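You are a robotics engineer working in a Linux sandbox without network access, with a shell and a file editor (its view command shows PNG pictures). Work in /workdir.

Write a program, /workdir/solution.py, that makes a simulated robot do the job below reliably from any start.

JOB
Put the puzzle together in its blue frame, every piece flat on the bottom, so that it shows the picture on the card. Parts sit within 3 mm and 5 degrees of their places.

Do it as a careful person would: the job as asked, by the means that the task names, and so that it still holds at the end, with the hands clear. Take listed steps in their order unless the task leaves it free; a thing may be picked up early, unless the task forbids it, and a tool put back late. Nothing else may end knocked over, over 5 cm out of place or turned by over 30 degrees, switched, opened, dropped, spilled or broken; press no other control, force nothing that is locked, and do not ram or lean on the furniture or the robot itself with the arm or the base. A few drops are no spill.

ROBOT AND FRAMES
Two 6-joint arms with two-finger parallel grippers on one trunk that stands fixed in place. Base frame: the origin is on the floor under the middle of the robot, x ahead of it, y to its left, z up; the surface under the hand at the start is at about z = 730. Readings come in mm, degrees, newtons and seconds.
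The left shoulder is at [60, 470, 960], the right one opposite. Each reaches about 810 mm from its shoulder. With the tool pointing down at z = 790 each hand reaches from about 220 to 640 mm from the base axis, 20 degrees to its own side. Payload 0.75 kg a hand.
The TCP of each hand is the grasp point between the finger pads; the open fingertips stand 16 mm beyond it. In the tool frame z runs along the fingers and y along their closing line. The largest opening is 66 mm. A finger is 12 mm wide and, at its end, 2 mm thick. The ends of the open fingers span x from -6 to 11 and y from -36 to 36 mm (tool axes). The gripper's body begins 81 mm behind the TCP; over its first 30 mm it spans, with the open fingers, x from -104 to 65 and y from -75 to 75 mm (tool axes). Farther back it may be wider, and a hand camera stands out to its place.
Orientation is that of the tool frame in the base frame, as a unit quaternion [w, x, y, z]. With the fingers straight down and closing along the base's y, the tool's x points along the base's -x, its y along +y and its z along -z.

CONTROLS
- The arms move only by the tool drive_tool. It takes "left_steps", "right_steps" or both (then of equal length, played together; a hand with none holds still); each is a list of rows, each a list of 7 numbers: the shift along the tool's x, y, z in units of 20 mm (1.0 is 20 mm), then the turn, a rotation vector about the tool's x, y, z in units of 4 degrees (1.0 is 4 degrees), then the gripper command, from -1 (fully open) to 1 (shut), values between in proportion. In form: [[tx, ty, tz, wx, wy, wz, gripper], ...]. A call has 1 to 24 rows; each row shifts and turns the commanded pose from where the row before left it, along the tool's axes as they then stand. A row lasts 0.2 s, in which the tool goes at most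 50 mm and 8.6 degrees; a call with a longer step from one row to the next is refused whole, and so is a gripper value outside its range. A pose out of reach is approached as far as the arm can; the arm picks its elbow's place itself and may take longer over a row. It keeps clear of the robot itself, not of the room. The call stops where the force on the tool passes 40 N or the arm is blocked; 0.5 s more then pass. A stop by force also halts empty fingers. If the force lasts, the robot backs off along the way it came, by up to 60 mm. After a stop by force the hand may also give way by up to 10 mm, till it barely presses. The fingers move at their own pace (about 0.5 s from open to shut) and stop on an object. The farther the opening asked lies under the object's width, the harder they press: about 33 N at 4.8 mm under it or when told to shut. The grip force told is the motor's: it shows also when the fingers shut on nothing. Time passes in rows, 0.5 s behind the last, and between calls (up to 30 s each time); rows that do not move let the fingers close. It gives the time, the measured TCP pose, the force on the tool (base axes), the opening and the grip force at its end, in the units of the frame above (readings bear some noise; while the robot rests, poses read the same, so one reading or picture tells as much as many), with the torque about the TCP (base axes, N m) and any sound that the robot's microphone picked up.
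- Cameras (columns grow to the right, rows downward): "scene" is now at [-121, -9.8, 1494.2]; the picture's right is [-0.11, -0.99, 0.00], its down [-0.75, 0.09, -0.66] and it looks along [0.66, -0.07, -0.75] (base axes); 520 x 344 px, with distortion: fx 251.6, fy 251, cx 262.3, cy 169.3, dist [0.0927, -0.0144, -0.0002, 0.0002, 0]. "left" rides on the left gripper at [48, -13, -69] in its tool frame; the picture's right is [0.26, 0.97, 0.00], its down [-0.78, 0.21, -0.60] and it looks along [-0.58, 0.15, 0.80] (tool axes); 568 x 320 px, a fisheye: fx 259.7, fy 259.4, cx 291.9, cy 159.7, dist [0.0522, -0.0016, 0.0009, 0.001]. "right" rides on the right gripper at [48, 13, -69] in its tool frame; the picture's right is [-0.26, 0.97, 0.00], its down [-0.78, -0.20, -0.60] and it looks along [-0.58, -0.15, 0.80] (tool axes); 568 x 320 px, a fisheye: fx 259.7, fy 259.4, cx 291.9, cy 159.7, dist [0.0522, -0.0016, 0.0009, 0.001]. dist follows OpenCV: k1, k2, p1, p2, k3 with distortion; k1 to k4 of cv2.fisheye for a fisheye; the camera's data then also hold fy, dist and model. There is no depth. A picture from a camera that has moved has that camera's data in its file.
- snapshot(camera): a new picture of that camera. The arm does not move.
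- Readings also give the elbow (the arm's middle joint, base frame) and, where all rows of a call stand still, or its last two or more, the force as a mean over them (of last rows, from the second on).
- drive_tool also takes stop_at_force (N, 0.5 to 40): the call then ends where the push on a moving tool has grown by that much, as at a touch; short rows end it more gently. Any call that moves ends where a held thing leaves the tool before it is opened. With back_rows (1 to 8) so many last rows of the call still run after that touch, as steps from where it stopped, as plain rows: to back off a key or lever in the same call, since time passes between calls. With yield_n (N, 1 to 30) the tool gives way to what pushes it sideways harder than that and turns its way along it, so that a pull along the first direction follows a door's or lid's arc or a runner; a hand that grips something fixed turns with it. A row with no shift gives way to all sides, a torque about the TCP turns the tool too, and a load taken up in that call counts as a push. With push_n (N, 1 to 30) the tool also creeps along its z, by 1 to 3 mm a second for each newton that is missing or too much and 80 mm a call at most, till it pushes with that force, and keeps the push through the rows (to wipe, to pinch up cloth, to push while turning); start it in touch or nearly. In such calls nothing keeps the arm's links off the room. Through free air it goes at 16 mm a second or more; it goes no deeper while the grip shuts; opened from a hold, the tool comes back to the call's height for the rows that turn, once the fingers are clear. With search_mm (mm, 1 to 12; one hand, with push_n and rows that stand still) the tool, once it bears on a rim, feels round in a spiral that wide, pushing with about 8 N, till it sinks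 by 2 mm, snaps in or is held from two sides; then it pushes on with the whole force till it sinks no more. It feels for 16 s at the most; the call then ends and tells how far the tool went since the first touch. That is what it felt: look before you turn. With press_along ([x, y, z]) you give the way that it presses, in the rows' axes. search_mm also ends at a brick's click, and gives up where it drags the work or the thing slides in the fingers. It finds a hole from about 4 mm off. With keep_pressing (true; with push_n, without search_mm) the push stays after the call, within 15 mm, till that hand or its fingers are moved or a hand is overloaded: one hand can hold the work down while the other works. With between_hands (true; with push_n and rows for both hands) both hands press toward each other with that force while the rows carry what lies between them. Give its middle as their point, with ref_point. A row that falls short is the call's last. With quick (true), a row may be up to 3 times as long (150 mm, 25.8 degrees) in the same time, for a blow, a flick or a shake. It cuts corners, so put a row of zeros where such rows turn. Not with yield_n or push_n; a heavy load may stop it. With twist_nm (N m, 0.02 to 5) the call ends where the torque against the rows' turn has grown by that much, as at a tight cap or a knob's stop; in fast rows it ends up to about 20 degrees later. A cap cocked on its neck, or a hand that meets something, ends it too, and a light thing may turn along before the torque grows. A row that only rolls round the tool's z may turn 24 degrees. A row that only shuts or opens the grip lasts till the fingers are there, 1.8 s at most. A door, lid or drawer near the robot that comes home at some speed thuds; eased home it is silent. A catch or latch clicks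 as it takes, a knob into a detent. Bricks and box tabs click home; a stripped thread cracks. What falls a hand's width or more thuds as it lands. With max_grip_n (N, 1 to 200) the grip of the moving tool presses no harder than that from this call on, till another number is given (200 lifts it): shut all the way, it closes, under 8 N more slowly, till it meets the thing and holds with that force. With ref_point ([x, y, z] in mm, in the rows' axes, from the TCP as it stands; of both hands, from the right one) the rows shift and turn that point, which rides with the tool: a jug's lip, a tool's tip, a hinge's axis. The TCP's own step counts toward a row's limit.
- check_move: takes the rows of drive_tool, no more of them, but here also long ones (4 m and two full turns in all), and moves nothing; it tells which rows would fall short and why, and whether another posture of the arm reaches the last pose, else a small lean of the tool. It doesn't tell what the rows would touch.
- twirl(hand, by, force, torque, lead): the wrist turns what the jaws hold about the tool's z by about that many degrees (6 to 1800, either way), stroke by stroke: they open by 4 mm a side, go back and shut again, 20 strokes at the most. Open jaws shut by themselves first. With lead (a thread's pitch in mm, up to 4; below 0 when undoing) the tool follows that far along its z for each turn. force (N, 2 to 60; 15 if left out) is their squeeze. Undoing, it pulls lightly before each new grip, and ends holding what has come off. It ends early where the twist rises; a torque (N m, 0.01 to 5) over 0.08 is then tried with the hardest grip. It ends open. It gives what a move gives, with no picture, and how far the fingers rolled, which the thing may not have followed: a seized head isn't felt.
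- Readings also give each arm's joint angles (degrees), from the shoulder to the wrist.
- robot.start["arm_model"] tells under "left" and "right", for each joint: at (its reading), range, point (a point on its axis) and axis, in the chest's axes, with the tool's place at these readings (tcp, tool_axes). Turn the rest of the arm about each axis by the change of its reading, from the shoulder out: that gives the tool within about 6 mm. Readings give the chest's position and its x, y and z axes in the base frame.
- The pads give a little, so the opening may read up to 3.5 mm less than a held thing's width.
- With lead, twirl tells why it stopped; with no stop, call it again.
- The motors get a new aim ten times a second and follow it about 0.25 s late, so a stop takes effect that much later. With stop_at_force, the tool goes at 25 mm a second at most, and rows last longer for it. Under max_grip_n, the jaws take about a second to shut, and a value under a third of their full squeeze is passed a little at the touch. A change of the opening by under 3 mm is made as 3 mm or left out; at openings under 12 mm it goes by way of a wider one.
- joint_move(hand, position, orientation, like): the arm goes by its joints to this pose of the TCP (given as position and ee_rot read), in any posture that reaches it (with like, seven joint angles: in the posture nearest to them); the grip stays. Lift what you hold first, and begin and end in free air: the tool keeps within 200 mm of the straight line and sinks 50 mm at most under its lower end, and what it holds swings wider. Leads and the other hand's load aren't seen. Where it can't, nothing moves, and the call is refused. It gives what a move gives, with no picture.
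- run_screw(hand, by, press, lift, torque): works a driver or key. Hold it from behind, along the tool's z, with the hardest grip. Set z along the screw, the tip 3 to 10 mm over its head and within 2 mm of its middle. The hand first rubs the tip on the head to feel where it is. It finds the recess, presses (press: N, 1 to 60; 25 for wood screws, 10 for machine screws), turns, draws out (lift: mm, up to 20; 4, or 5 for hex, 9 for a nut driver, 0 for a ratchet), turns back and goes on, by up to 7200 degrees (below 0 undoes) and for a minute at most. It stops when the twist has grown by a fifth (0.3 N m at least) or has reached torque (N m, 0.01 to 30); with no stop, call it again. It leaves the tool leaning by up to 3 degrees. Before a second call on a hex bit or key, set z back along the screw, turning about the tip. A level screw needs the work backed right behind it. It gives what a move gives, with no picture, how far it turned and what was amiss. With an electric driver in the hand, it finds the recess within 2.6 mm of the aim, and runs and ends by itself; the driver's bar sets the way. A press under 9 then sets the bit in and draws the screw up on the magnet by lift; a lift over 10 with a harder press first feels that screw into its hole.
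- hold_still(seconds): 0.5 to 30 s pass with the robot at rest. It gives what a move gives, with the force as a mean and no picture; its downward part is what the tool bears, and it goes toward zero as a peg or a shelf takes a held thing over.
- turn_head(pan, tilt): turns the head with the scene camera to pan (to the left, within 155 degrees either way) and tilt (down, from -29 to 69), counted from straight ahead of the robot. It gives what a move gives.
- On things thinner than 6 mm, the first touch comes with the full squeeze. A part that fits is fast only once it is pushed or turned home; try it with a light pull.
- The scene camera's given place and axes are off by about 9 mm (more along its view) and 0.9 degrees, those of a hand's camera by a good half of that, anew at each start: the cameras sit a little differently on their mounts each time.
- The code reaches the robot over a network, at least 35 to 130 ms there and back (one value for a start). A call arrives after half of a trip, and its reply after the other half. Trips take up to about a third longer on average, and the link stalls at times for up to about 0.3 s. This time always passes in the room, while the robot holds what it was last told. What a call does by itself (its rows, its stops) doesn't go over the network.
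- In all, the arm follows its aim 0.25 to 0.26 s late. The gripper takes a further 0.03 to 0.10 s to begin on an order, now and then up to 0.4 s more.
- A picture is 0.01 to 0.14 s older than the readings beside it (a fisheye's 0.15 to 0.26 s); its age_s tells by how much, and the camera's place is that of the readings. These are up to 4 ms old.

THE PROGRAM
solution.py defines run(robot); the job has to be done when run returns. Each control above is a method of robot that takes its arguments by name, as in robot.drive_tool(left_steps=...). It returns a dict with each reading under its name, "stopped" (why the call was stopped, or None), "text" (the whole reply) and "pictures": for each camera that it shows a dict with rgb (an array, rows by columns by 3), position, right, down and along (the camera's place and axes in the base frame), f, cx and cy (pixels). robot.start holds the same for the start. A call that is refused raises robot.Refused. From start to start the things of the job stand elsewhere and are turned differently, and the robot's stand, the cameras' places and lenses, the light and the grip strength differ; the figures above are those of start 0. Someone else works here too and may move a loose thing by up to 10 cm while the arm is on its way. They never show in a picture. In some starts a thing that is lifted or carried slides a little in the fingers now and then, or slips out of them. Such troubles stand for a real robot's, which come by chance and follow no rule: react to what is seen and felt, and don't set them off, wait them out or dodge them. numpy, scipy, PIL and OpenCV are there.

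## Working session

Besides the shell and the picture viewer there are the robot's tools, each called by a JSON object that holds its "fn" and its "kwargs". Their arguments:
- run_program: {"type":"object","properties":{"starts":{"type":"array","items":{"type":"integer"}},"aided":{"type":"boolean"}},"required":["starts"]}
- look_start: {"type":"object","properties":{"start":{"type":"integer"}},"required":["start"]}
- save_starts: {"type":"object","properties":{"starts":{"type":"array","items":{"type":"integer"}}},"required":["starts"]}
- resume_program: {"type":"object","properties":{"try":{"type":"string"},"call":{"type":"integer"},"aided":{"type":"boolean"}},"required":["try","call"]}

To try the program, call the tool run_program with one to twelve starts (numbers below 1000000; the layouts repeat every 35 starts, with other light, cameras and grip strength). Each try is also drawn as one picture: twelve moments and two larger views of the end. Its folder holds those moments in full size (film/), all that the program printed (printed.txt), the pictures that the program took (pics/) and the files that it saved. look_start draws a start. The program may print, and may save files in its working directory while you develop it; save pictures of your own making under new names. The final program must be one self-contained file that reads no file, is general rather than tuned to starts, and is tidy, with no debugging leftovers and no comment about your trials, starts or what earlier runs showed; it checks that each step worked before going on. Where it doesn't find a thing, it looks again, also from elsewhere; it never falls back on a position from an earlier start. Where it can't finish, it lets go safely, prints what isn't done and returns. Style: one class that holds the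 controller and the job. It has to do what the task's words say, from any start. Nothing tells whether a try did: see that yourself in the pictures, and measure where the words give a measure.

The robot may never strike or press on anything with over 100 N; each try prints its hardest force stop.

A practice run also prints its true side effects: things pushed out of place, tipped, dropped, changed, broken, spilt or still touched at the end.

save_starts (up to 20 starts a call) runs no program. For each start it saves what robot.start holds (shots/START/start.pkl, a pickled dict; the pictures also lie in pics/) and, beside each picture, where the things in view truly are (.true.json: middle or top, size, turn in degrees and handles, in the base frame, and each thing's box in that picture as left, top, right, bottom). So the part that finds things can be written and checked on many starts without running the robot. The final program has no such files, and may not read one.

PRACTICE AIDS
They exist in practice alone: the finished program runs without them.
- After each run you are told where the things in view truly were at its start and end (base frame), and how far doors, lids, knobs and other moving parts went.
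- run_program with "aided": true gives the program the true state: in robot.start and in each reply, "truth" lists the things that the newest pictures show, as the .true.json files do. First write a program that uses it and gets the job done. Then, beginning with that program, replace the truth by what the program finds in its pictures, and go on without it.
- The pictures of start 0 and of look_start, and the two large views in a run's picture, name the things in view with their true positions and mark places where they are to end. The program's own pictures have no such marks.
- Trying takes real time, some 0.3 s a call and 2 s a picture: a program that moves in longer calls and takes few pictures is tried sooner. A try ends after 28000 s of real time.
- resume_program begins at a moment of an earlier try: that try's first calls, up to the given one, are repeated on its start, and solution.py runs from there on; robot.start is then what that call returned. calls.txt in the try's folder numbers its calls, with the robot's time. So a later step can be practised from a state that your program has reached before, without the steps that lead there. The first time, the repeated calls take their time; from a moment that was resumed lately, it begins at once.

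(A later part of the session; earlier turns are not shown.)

{"fn": "run_program", "kwargs": {"starts": [20006,21001,22017,23033,24016,25032,26013,27029,28010,29026,30008,31009]}}

```text
start 20006: the program ran to its end; ended at 785 s after 658 calls; force stops 0; side effects: none; picture: runs/030_start20006/film.png
truly, at the start (base frame, mm): puzzle piece middle [332.0, 136.0, 747.0], turned 6.0 degrees; puzzle piece middle [328.0, 40.0, 747.0], turned 68.0 degrees; puzzle piece middle [441.0, -405.0, 747.0], turned -2.0 degrees; puzzle piece middle [414.0, 185.0, 747.0], turned -153.0 degrees; puzzle piece middle [579.0, -603.0, 738.0], turned 60.0 degrees; puzzle piece middle [356.0, -582.0, 738.0], turned 124.0 degrees; puzzle piece middle [603.0, 182.0, 746.0], turned -13.0 degrees; puzzle piece middle [448.0, -573.0, 743.0], turned -7.0 degrees; puzzle piece middle [630.0, 90.0, 738.0], turned 102.0 degrees; puzzle piece middle [434.0, 64.0, 747.0], turned 133.0 degrees; puzzle piece middle [540.0, -342.0, 747.0], turned -163.0 degrees; puzzle piece middle [336.0, -354.0, 747.0], turned 83.0 degrees; puzzle frame middle [430.0, -175.0, 745.0], turned -90.0 degrees; cream project board middle [430.0, -175.0, 737.0], turned -90.0 degrees
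truly, at the end (base frame, mm): puzzle piece middle [380.0, -105.0, 752.0], turned -90.0 degrees; puzzle piece middle [430.0, -98.0, 752.0], turned -90.0 degrees; puzzle piece middle [481.0, -105.0, 752.0], turned -90.0 degrees; puzzle piece middle [386.0, -149.0, 752.0], turned -90.0 degrees; puzzle piece middle [430.0, -149.0, 752.0], turned -90.0 degrees; puzzle piece middle [474.0, -149.0, 752.0], turned -90.0 degrees; puzzle piece middle [379.0, -199.0, 752.0], turned -91.0 degrees; puzzle piece middle [430.0, -200.0, 752.0], turned -90.0 degrees; puzzle piece middle [481.0, -200.0, 752.0], turned -90.0 degrees; puzzle piece middle [386.0, -249.0, 752.0], turned -90.0 degrees; puzzle piece middle [429.0, -243.0, 752.0], turned -91.0 degrees; puzzle piece middle [474.0, -250.0, 752.0], turned -90.0 degrees
The puzzle is complete.

start 21001: the program ran to its end; ended at 686 s after 587 calls; force stops 0; side effects: none; picture: runs/030_start21001/film.png
truly, at the start (base frame, mm): puzzle piece middle [476.0, -12.0, 747.0], turned -20.0 degrees; puzzle piece middle [225.0, 70.0, 747.0], turned 104.0 degrees; puzzle piece middle [481.0, -268.0, 747.0], turned -6.0 degrees; puzzle piece middle [482.0, 94.0, 747.0], turned 102.0 degrees; puzzle piece middle [476.0, -466.0, 747.0], turned -97.0 degrees; puzzle piece middle [217.0, -477.0, 747.0], turned 84.0 degrees; puzzle piece middle [245.0, 208.0, 747.0], turned -35.0 degrees; puzzle piece middle [293.0, -577.0, 738.0], turned -74.0 degrees; puzzle piece middle [343.0, 162.0, 747.0], turned -123.0 degrees; puzzle piece middle [330.0, 63.0, 747.0], turned 179.0 degrees; puzzle piece middle [476.0, -168.0, 747.0], turned 24.0 degrees; puzzle piece middle [363.0, -329.0, 747.0], turned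 63.0 degrees; puzzle frame middle [330.0, -125.0, 745.0], turned -90.0 degrees; cream project board middle [330.0, -125.0, 737.0], turned -90.0 degrees; harbour picture card middle [660.0, -17.0, 841.0], turned -110.0 degrees
truly, at the end (base frame, mm): puzzle piece middle [280.0, -54.0, 752.0], turned -91.0 degrees; puzzle piece middle [330.0, -47.0, 752.0], turned -90.0 degrees; puzzle piece middle [381.0, -54.0, 752.0], turned -90.0 degrees; puzzle piece middle [287.0, -97.0, 752.0], turned -90.0 degrees; puzzle piece middle [331.0, -97.0, 752.0], turned -89.0 degrees; puzzle piece middle [375.0, -97.0, 752.0], turned -90.0 degrees; puzzle piece middle [280.0, -148.0, 752.0], turned -89.0 degrees; puzzle piece middle [331.0, -148.0, 752.0], turned -90.0 degrees; puzzle piece middle [382.0, -148.0, 752.0], turned -90.0 degrees; puzzle piece middle [287.0, -198.0, 752.0], turned -90.0 degrees; puzzle piece middle [331.0, -191.0, 752.0], turned -90.0 degrees; puzzle piece middle [375.0, -198.0, 752.0], turned -91.0 degrees
The puzzle is complete.

start 22017: the program ran to its end; ended at 673 s after 574 calls; force stops 0; side effects: none; picture: runs/030_start22017/film.png
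truly, at the start (base frame, mm): puzzle piece middle [273.0, 158.0, 747.0], turned -80.0 degrees; puzzle piece middle [270.0, 46.0, 747.0], turned -176.0 degrees; puzzle piece middle [387.0, -369.0, 747.0], turned 7.0 degrees; puzzle piece middle [518.0, -4.0, 747.0], turned 56.0 degrees; puzzle piece middle [485.0, -453.0, 747.0], turned -96.0 degrees; puzzle piece middle [367.0, -481.0, 747.0], turned 56.0 degrees; puzzle piece middle [364.0, 103.0, 747.0], turned 61.0 degrees; puzzle piece middle [337.0, -580.0, 738.0], turned 89.0 degrees; puzzle piece middle [346.0, 282.0, 738.0], turned -119.0 degrees; puzzle piece middle [567.0, 147.0, 744.0], turned 46.0 degrees; puzzle piece middle [541.0, -312.0, 747.0], turned 173.0 degrees; puzzle piece middle [289.0, -338.0, 747.0], turned 0.0 degrees; puzzle frame middle [380.0, -175.0, 745.0], turned -90.0 degrees; cream project board middle [380.0, -175.0, 737.0], turned -90.0 degrees; harbour picture card middle [713.0, -248.0, 841.0], turned -87.0 degrees
truly, at the end (base frame, mm): puzzle piece middle [330.0, -105.0, 752.0], turned -89.0 degrees; puzzle piece middle [380.0, -98.0, 752.0], turned -90.0 degrees; puzzle piece middle [431.0, -105.0, 752.0], turned -89.0 degrees; puzzle piece middle [337.0, -149.0, 752.0], turned -90.0 degrees; puzzle piece middle [380.0, -149.0, 752.0], turned -90.0 degrees; puzzle piece middle [425.0, -149.0, 752.0], turned -90.0 degrees; puzzle piece middle [330.0, -199.0, 752.0], turned -90.0 degrees; puzzle piece middle [381.0, -200.0, 752.0], turned -90.0 degrees; puzzle piece middle [432.0, -200.0, 752.0], turned -90.0 degrees; puzzle piece middle [337.0, -249.0, 752.0], turned -90.0 degrees; puzzle piece middle [380.0, -242.0, 752.0], turned -90.0 degrees; puzzle piece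 middle [425.0, -249.0, 752.0], turned -91.0 degrees
The puzzle is complete.

start 23033: the program ran to its end; ended at 597 s after 497 calls; force stops 0; side effects: none; picture: runs/030_start23033/film.png
truly, at the start (base frame, mm): puzzle piece middle [304.0, 100.0, 747.0], turned -83.0 degrees; puzzle piece middle [592.0, -198.0, 747.0], turned -51.0 degrees; puzzle piece middle [455.0, -400.0, 747.0], turned 122.0 degrees; puzzle piece middle [419.0, 180.0, 738.0], turned 142.0 degrees; puzzle piece middle [448.0, -677.0, 738.0], turned -147.0 degrees; puzzle piece middle [337.0, -586.0, 747.0], turned 95.0 degrees; puzzle piece middle [618.0, 187.0, 738.0], turned 36.0 degrees; puzzle piece middle [587.0, -538.0, 747.0], turned 11.0 degrees; puzzle piece middle [527.0, -26.0, 747.0], turned 18.0 degrees; puzzle piece middle [396.0, -25.0, 747.0], turned -70.0 degrees; puzzle piece middle [535.0, -414.0, 747.0], turned -94.0 degrees; puzzle piece middle [352.0, -399.0, 747.0], turned -20.0 degrees; puzzle frame middle [430.0, -225.0, 745.0], turned -90.0 degrees; cream project board middle [430.0, -225.0, 737.0], turned -90.0 degrees
truly, at the end (base frame, mm): puzzle piece middle [380.0, -155.0, 752.0], turned -90.0 degrees; puzzle piece middle [430.0, -148.0, 752.0], turned -90.0 degrees; puzzle piece middle [481.0, -155.0, 752.0], turned -90.0 degrees; puzzle piece middle [387.0, -198.0, 752.0], turned -90.0 degrees; puzzle piece middle [430.0, -198.0, 752.0], turned -90.0 degrees; puzzle piece middle [474.0, -199.0, 752.0], turned -90.0 degrees; puzzle piece middle [380.0, -249.0, 752.0], turned -90.0 degrees; puzzle piece middle [431.0, -249.0, 752.0], turned -90.0 degrees; puzzle piece middle [481.0, -249.0, 752.0], turned -90.0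 degrees; puzzle piece middle [387.0, -299.0, 752.0], turned -90.0 degrees; puzzle piece middle [430.0, -292.0, 752.0], turned -91.0 degrees; puzzle piece middle [474.0, -299.0, 752.0], turned -91.0 degrees; puzzle frame middle [430.0, -225.0, 745.0], turned -90.0 degrees; cream project board middle [430.0, -225.0, 737.0], turned -90.0 degrees
The puzzle is complete.

start 24016: the program ran to its end; ended at 582 s after 501 calls; force stops 0; side effects: none; picture: runs/030_start24016/film.png
truly, at the start (base frame, mm): puzzle piece middle [282.0, 136.0, 747.0], turned 6.0 degrees; puzzle piece middle [275.0, 20.0, 747.0], turned 104.0 degrees; puzzle piece middle [404.0, -337.0, 747.0], turned 9.0 degrees; puzzle piece middle [419.0, 227.0, 738.0], turned 95.0 degrees; puzzle piece middle [519.0, -500.0, 747.0], turned 24.0 degrees; puzzle piece middle [321.0, -577.0, 738.0], turned -98.0 degrees; puzzle piece middle [391.0, 69.0, 747.0], turned -120.0 degrees; puzzle piece middle [413.0, -515.0, 747.0], turned -153.0 degrees; puzzle piece middle [531.0, 172.0, 747.0], turned 0.0 degrees; puzzle piece middle [492.0, -6.0, 747.0], turned -88.0 degrees; puzzle piece middle [496.0, -348.0, 747.0], turned 96.0 degrees; puzzle piece middle [290.0, -376.0, 747.0], turned 34.0 degrees; puzzle frame middle [380.0, -175.0, 745.0], turned -90.0 degrees; cream project board middle [380.0, -175.0, 737.0], turned -90.0 degrees; harbour picture card middle [691.0, -195.0, 841.0], turned -75.0 degrees
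truly, at the end (base frame, mm): puzzle piece middle [330.0, -105.0, 752.0], turned -90.0 degrees; puzzle piece middle [380.0, -98.0, 752.0], turned -90.0 degrees; puzzle piece middle [431.0, -105.0, 752.0], turned -90.0 degrees; puzzle piece middle [336.0, -148.0, 752.0], turned -90.0 degrees; puzzle piece middle [380.0, -148.0, 752.0], turned -90.0 degrees; puzzle piece middle [424.0, -149.0, 752.0], turned -90.0 degrees; puzzle piece middle [330.0, -199.0, 752.0], turned -90.0 degrees; puzzle piece middle [380.0, -199.0, 752.0], turned -90.0 degrees; puzzle piece middle [431.0, -200.0, 752.0], turned -90.0 degrees; puzzle piece middle [336.0, -249.0, 752.0], turned -90.0 degrees; puzzle piece middle [380.0, -242.0, 752.0], turned -90.0 degrees; puzzle piece middle [424.0, -249.0, 752.0], turned -91.0 degrees
The puzzle is complete.

start 25032: the program ran to its end; ended at 664 s after 558 calls; force stops 0; side effects: none; picture: runs/030_start25032/film.png
truly, at the start (base frame, mm): puzzle piece middle [320.0, 182.0, 747.0], turned 159.0 degrees; puzzle piece middle [325.0, 20.0, 747.0], turned 104.0 degrees; puzzle piece middle [580.0, -164.0, 747.0], turned -150.0 degrees; puzzle piece middle [621.0, 187.0, 743.0], turned -36.0 degrees; puzzle piece middle [573.0, -502.0, 747.0], turned 29.0 degrees; puzzle piece middle [325.0, -556.0, 745.0], turned -134.0 degrees; puzzle piece middle [430.0, 135.0, 747.0], turned -11.0 degrees; puzzle piece middle [430.0, -485.0, 747.0], turned 98.0 degrees; puzzle piece middle [541.0, 98.0, 747.0], turned 161.0 degrees; puzzle piece middle [429.0, 227.0, 738.0], turned 2.0 degrees; puzzle piece middle [457.0, -401.0, 747.0], turned -83.0 degrees; puzzle piece middle [386.0, -359.0, 747.0], turned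 180.0 degrees; puzzle frame middle [430.0, -175.0, 745.0], turned -90.0 degrees; cream project board middle [430.0, -175.0, 737.0], turned -90.0 degrees
truly, at the end (base frame, mm): puzzle piece middle [379.0, -105.0, 752.0], turned -89.0 degrees; puzzle piece middle [429.0, -98.0, 752.0], turned -90.0 degrees; puzzle piece middle [480.0, -105.0, 752.0], turned -89.0 degrees; puzzle piece middle [386.0, -149.0, 752.0], turned -90.0 degrees; puzzle piece middle [430.0, -148.0, 752.0], turned -89.0 degrees; puzzle piece middle [474.0, -148.0, 752.0], turned -90.0 degrees; puzzle piece middle [380.0, -199.0, 752.0], turned -89.0 degrees; puzzle piece middle [431.0, -199.0, 752.0], turned -90.0 degrees; puzzle piece middle [481.0, -199.0, 752.0], turned -90.0 degrees; puzzle piece middle [387.0, -249.0, 752.0], turned -90.0 degrees; puzzle piece middle [430.0, -242.0, 752.0], turned -90.0 degrees; puzzle piece middle [475.0, -249.0, 752.0], turned -90.0 degrees
The puzzle is complete.

start 26013: the program ran to its end; ended at 749 s after 577 calls; force stops 0; side effects: none; picture: runs/030_start26013/film.png
truly, at the start (base frame, mm): puzzle piece middle [268.0, 193.0, 747.0], turned 78.0 degrees; puzzle piece middle [275.0, 20.0, 747.0], turned 104.0 degrees; puzzle piece middle [397.0, -387.0, 747.0], turned -27.0 degrees; puzzle piece middle [534.0, -11.0, 747.0], turned 82.0 degrees; puzzle piece middle [552.0, -553.0, 745.0], turned 68.0 degrees; puzzle piece middle [275.0, -522.0, 747.0], turned -120.0 degrees; puzzle piece middle [467.0, 173.0, 747.0], turned -42.0 degrees; puzzle piece middle [399.0, -565.0, 744.0], turned 0.0 degrees; puzzle piece middle [581.0, 72.0, 743.0], turned -5.0 degrees; puzzle piece middle [347.0, 141.0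, 747.0], turned -98.0 degrees; puzzle piece middle [494.0, -344.0, 747.0], turned 9.0 degrees; puzzle piece middle [307.0, -371.0, 747.0], turned -78.0 degrees; puzzle frame middle [380.0, -175.0, 745.0], turned -90.0 degrees; cream project board middle [380.0, -175.0, 737.0], turned -90.0 degrees
truly, at the end (base frame, mm): puzzle piece middle [329.0, -106.0, 752.0], turned -90.0 degrees; puzzle piece middle [380.0, -99.0, 752.0], turned -90.0 degrees; puzzle piece middle [431.0, -106.0, 752.0], turned -90.0 degrees; puzzle piece middle [336.0, -150.0, 752.0], turned -90.0 degrees; puzzle piece middle [380.0, -150.0, 752.0], turned -90.0 degrees; puzzle piece middle [424.0, -150.0, 752.0], turned -90.0 degrees; puzzle piece middle [329.0, -200.0, 752.0], turned -90.0 degrees; puzzle piece middle [380.0, -201.0, 752.0], turned -90.0 degrees; puzzle piece middle [431.0, -201.0, 752.0], turned -90.0 degrees; puzzle piece middle [336.0, -250.0, 752.0], turned -90.0 degrees; puzzle piece middle [380.0, -243.0, 752.0], turned -91.0 degrees; puzzle piece middle [424.0, -250.0, 752.0], turned -90.0 degrees; harbour picture card middle [683.0, -278.0, 841.0], turned -85.0 degrees
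The puzzle is complete.

start 27029: the program ran to its end; ended at 693 s after 571 calls; force stops 0; side effects: none; picture: runs/030_start27029/film.png
truly, at the start (base frame, mm): puzzle piece middle [325.0, 65.0, 747.0], turned 142.0 degrees; puzzle piece middle [325.0, -30.0, 747.0], turned 104.0 degrees; puzzle piece middle [444.0, -400.0, 747.0], turned -148.0 degrees; puzzle piece middle [537.0, -48.0, 747.0], turned -57.0 degrees; puzzle piece middle [398.0, -670.0, 738.0], turned 149.0 degrees; puzzle piece middle [304.0, -582.0, 747.0], turned -180.0 degrees; puzzle piece middle [505.0, 211.0, 738.0], turned -165.0 degrees; puzzle piece middle [550.0, -676.0, 738.0], turned -85.0 degrees; puzzle piece middle [628.0, 80.0, 743.0], turned -15.0 degrees; puzzle piece middle [426.0, 53.0, 747.0], turned -117.0 degrees; puzzle piece middle [597.0, -481.0, 747.0], turned -68.0 degrees; puzzle piece middle [371.0, -486.0, 747.0], turned 91.0 degrees; puzzle frame middle [430.0, -225.0, 745.0], turned -90.0 degrees; cream project board middle [430.0, -225.0, 737.0], turned -90.0 degrees
truly, at the end (base frame, mm): puzzle piece middle [380.0, -154.0, 752.0], turned -90.0 degrees; puzzle piece middle [431.0, -148.0, 752.0], turned -90.0 degrees; puzzle piece middle [482.0, -155.0, 752.0], turned -90.0 degrees; puzzle piece middle [387.0, -198.0, 752.0], turned -90.0 degrees; puzzle piece middle [431.0, -198.0, 752.0], turned -90.0 degrees; puzzle piece middle [475.0, -198.0, 752.0], turned -90.0 degrees; puzzle piece middle [380.0, -249.0, 752.0], turned -91.0 degrees; puzzle piece middle [430.0, -249.0, 752.0], turned -90.0 degrees; puzzle piece middle [481.0, -249.0, 752.0], turned -90.0 degrees; puzzle piece middle [386.0, -299.0, 752.0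], turned -90.0 degrees; puzzle piece middle [430.0, -292.0, 752.0], turned -90.0 degrees; puzzle piece middle [474.0, -299.0, 752.0], turned -91.0 degrees; puzzle frame middle [430.0, -225.0, 745.0], turned -90.0 degrees; cream project board middle [430.0, -225.0, 737.0], turned -90.0 degrees
The puzzle is complete.

start 28010: the program ran to its end; ended at 632 s after 593 calls; force stops 0; side effects: none; picture: runs/030_start28010/film.png
truly, at the start (base frame, mm): puzzle piece middle [282.0, 36.0, 747.0], turned 6.0 degrees; puzzle piece middle [272.0, -55.0, 747.0], turned -174.0 degrees; puzzle piece middle [434.0, -454.0, 747.0], turned 83.0 degrees; puzzle piece middle [400.0, -67.0, 747.0], turned 125.0 degrees; puzzle piece middle [534.0, -628.0, 747.0], turned 29.0 degrees; puzzle piece middle [294.0, -691.0, 738.0], turned -16.0 degrees; puzzle piece middle [407.0, 105.0, 745.0], turned 11.0 degrees; puzzle piece middle [327.0, -570.0, 747.0], turned -120.0 degrees; puzzle piece middle [559.0, 12.0, 745.0], turned 171.0 degrees; puzzle piece middle [514.0, 120.0, 743.0], turned 176.0 degrees; puzzle piece middle [532.0, -526.0, 747.0], turned 119.0 degrees; puzzle piece middle [355.0, -457.0, 747.0], turned -79.0 degrees; puzzle frame middle [380.0, -275.0, 745.0], turned -90.0 degrees; cream project board middle [380.0, -275.0, 737.0], turned -90.0 degrees; harbour picture card middle [723.0, -262.0, 841.0], turned -99.0 degrees
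truly, at the end (base frame, mm): puzzle piece middle [330.0, -205.0, 752.0], turned -90.0 degrees; puzzle piece middle [380.0, -198.0, 752.0], turned -90.0 degrees; puzzle piece middle [431.0, -205.0, 752.0], turned -90.0 degrees; puzzle piece middle [336.0, -249.0, 752.0], turned -90.0 degrees; puzzle piece middle [380.0, -249.0, 752.0], turned -90.0 degrees; puzzle piece middle [425.0, -249.0, 752.0], turned -90.0 degrees; puzzle piece middle [330.0, -299.0, 752.0], turned -90.0 degrees; puzzle piece middle [381.0, -300.0, 752.0], turned -90.0 degrees; puzzle piece middle [432.0, -300.0, 752.0], turned -90.0 degrees; puzzle piece middle [336.0, -349.0, 752.0], turned -90.0 degrees; puzzle piece middle [381.0, -342.0, 752.0], turned -90.0 degrees; puzzle piece middle [425.0, -349.0, 752.0], turned -91.0 degrees; puzzle frame middle [380.0, -275.0, 745.0], turned -90.0 degrees; cream project board middle [380.0, -275.0, 737.0], turned -90.0 degrees
The puzzle is complete.

start 29026: the program ran to its end; ended at 698 s after 580 calls; force stops 0; side effects: none; picture: runs/030_start29026/film.png
truly, at the start (base frame, mm): puzzle piece middle [279.0, 179.0, 747.0], turned -20.0 degrees; puzzle piece middle [278.0, 47.0, 747.0], turned 110.0 degrees; puzzle piece middle [387.0, -369.0, 747.0], turned 7.0 degrees; puzzle piece middle [516.0, 22.0, 747.0], turned -14.0 degrees; puzzle piece middle [471.0, -541.0, 747.0], turned 144.0 degrees; puzzle piece middle [349.0, -581.0, 742.0], turned -14.0 degrees; puzzle piece middle [414.0, 278.0, 738.0], turned -97.0 degrees; puzzle piece middle [309.0, -486.0, 747.0], turned -180.0 degrees; puzzle piece middle [495.0, 157.0, 747.0], turned -44.0 degrees; puzzle piece middle [380.0, 13.0, 747.0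], turned 179.0 degrees; puzzle piece middle [460.0, -390.0, 747.0], turned 88.0 degrees; puzzle piece middle [281.0, -371.0, 747.0], turned 79.0 degrees; puzzle frame middle [380.0, -175.0, 745.0], turned -90.0 degrees; cream project board middle [380.0, -175.0, 737.0], turned -90.0 degrees
truly, at the end (base frame, mm): puzzle piece middle [329.0, -105.0, 752.0], turned -90.0 degrees; puzzle piece middle [379.0, -98.0, 752.0], turned -90.0 degrees; puzzle piece middle [430.0, -105.0, 752.0], turned -90.0 degrees; puzzle piece middle [335.0, -148.0, 752.0], turned -91.0 degrees; puzzle piece middle [379.0, -148.0, 752.0], turned -90.0 degrees; puzzle piece middle [423.0, -148.0, 752.0], turned -90.0 degrees; puzzle piece middle [328.0, -199.0, 752.0], turned -89.0 degrees; puzzle piece middle [379.0, -199.0, 752.0], turned -91.0 degrees; puzzle piece middle [430.0, -199.0, 752.0], turned -90.0 degrees; puzzle piece middle [335.0, -248.0, 752.0], turned -91.0 degrees; puzzle piece middle [379.0, -242.0, 752.0], turned -90.0 degrees; puzzle piece middle [423.0, -249.0, 752.0], turned -91.0 degrees; harbour picture card middle [673.0, -289.0, 841.0], turned -84.0 degrees
The puzzle is complete.

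start 30008: the program ran to its end; ended at 644 s after 535 calls; force stops 0; side effects: none; picture: runs/030_start30008/film.png
truly, at the start (base frame, mm): puzzle piece middle [267.0, 271.0, 747.0], turned -125.0 degrees; puzzle piece middle [532.0, 15.0, 747.0], turned -57.0 degrees; puzzle piece middle [379.0, -282.0, 747.0], turned 121.0 degrees; puzzle piece middle [538.0, 138.0, 747.0], turned 12.0 degrees; puzzle piece middle [560.0, -377.0, 745.0], turned -19.0 degrees; puzzle piece middle [280.0, -455.0, 745.0], turned 149.0 degrees; puzzle piece middle [385.0, 207.0, 747.0], turned -109.0 degrees; puzzle piece middle [384.0, -459.0, 745.0], turned -4.0 degrees; puzzle piece middle [373.0, 357.0, 738.0], turned -7.0 degrees; puzzle piece middle [342.0, 116.0, 747.0], turned 96.0 degrees; puzzle piece middle [519.0, -261.0, 747.0], turned 8.0 degrees; puzzle piece middle [300.0, -286.0, 747.0], turned 8.0 degrees; puzzle frame middle [380.0, -75.0, 745.0], turned -90.0 degrees; cream project board middle [380.0, -75.0, 737.0], turned -90.0 degrees; harbour picture card middle [714.0, -24.0, 841.0], turned -90.0 degrees
truly, at the end (base frame, mm): puzzle piece middle [330.0, -4.0, 752.0], turned -90.0 degrees; puzzle piece middle [381.0, 3.0, 752.0], turned -90.0 degrees; puzzle piece middle [432.0, -4.0, 752.0], turned -90.0 degrees; puzzle piece middle [337.0, -48.0, 752.0], turned -90.0 degrees; puzzle piece middle [381.0, -48.0, 752.0], turned -90.0 degrees; puzzle piece middle [425.0, -48.0, 752.0], turned -90.0 degrees; puzzle piece middle [330.0, -99.0, 752.0], turned -90.0 degrees; puzzle piece middle [381.0, -99.0, 752.0], turned -90.0 degrees; puzzle piece middle [432.0, -99.0, 752.0], turned -90.0 degrees; puzzle piece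 middle [337.0, -148.0, 752.0], turned -91.0 degrees; puzzle piece middle [381.0, -142.0, 752.0], turned -90.0 degrees; puzzle piece middle [425.0, -149.0, 752.0], turned -91.0 degrees
The puzzle is complete.

start 31009: the program ran to its end; ended at 697 s after 574 calls; force stops 0; side effects: none; picture: runs/030_start31009/film.png
truly, at the start (base frame, mm): puzzle piece middle [332.0, 86.0, 747.0], turned 6.0 degrees; puzzle piece middle [325.0, -30.0, 747.0], turned 104.0 degrees; puzzle piece middle [447.0, -491.0, 747.0], turned -73.0 degrees; puzzle piece middle [429.0, 48.0, 747.0], turned -42.0 degrees; puzzle piece middle [534.0, -567.0, 747.0], turned -123.0 degrees; puzzle piece middle [318.0, -549.0, 747.0], turned 172.0 degrees; puzzle piece middle [389.0, 182.0, 738.0], turned 19.0 degrees; puzzle piece middle [419.0, -585.0, 747.0], turned 21.0 degrees; puzzle piece middle [529.0, -27.0, 747.0], turned -90.0 degrees; puzzle piece middle [613.0, 83.0, 744.0], turned -80.0 degrees; puzzle piece middle [557.0, -455.0, 747.0], turned -142.0 degrees; puzzle piece middle [332.0, -421.0, 747.0], turned 79.0 degrees; puzzle frame middle [430.0, -225.0, 745.0], turned -90.0 degrees; cream project board middle [430.0, -225.0, 737.0], turned -90.0 degrees
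truly, at the end (base frame, mm): puzzle piece middle [380.0, -155.0, 752.0], turned -90.0 degrees; puzzle piece middle [430.0, -148.0, 752.0], turned -90.0 degrees; puzzle piece middle [481.0, -155.0, 752.0], turned -90.0 degrees; puzzle piece middle [387.0, -198.0, 752.0], turned -90.0 degrees; puzzle piece middle [430.0, -198.0, 752.0], turned -90.0 degrees; puzzle piece middle [475.0, -198.0, 752.0], turned -90.0 degrees; puzzle piece middle [380.0, -249.0, 752.0], turned -90.0 degrees; puzzle piece middle [430.0, -249.0, 752.0], turned -90.0 degrees; puzzle piece middle [482.0, -249.0, 752.0], turned -90.0 degrees; puzzle piece middle [386.0, -299.0, 752.0], turned -91.0 degrees; puzzle piece middle [430.0, -292.0, 752.0], turned -90.0 degrees; puzzle piece middle [475.0, -299.0, 752.0], turned -91.0 degrees; puzzle frame middle [430.0, -225.0, 745.0], turned -90.0 degrees; cream project board middle [430.0, -225.0, 737.0], turned -90.0 degrees
The puzzle is complete.
```

View /workdir/runs/030_start20006/film.png

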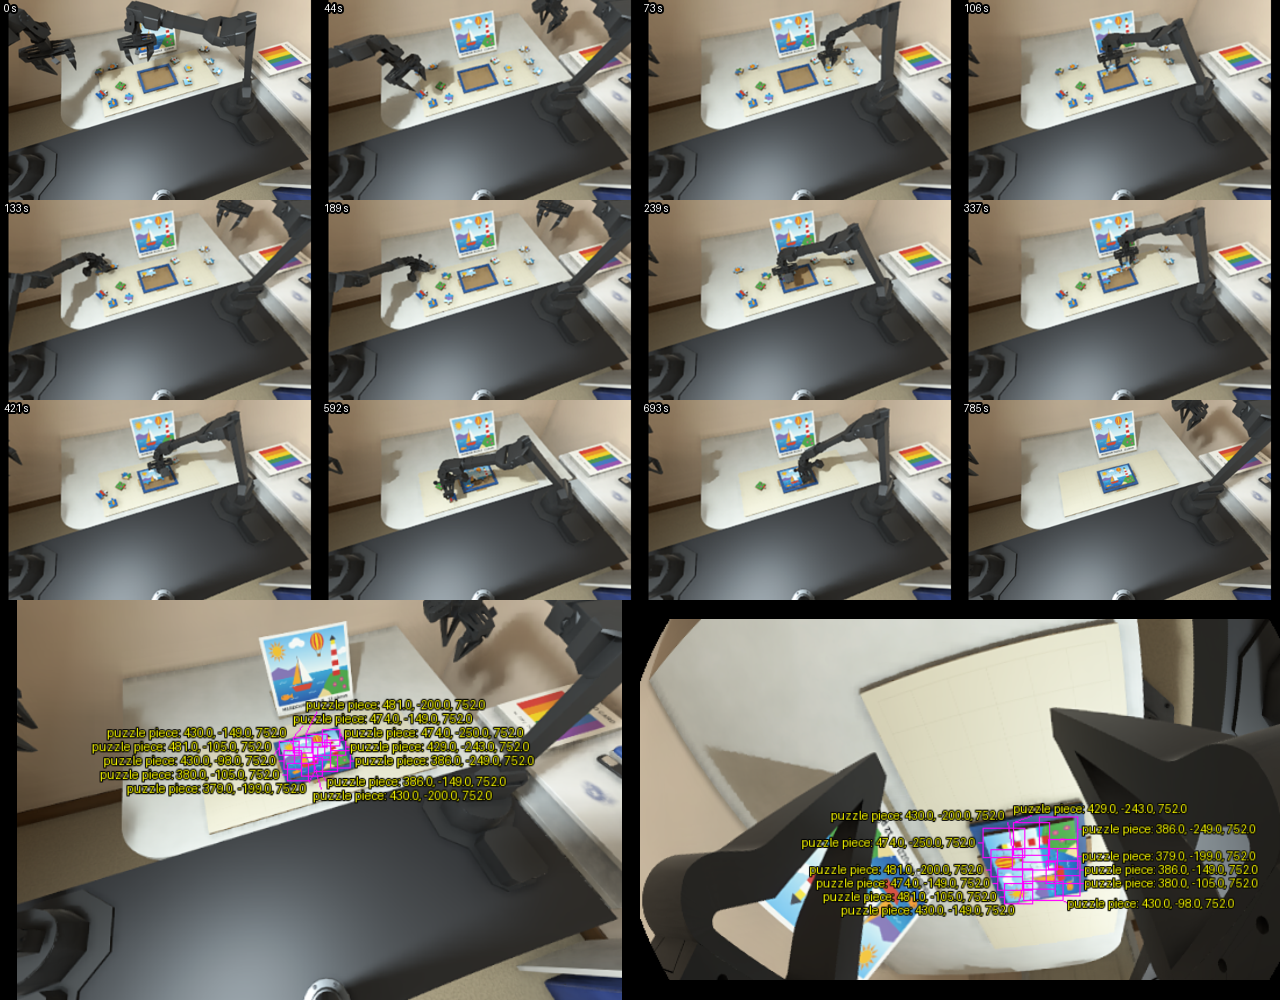

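```bash
cd /workdir/dev; cp -r src src_030; cp final.py final_030.py; cmp final.py ../solution.py && cmp final.py ../runs/030_start20006/solution.py && echo same
```

```text
same
```

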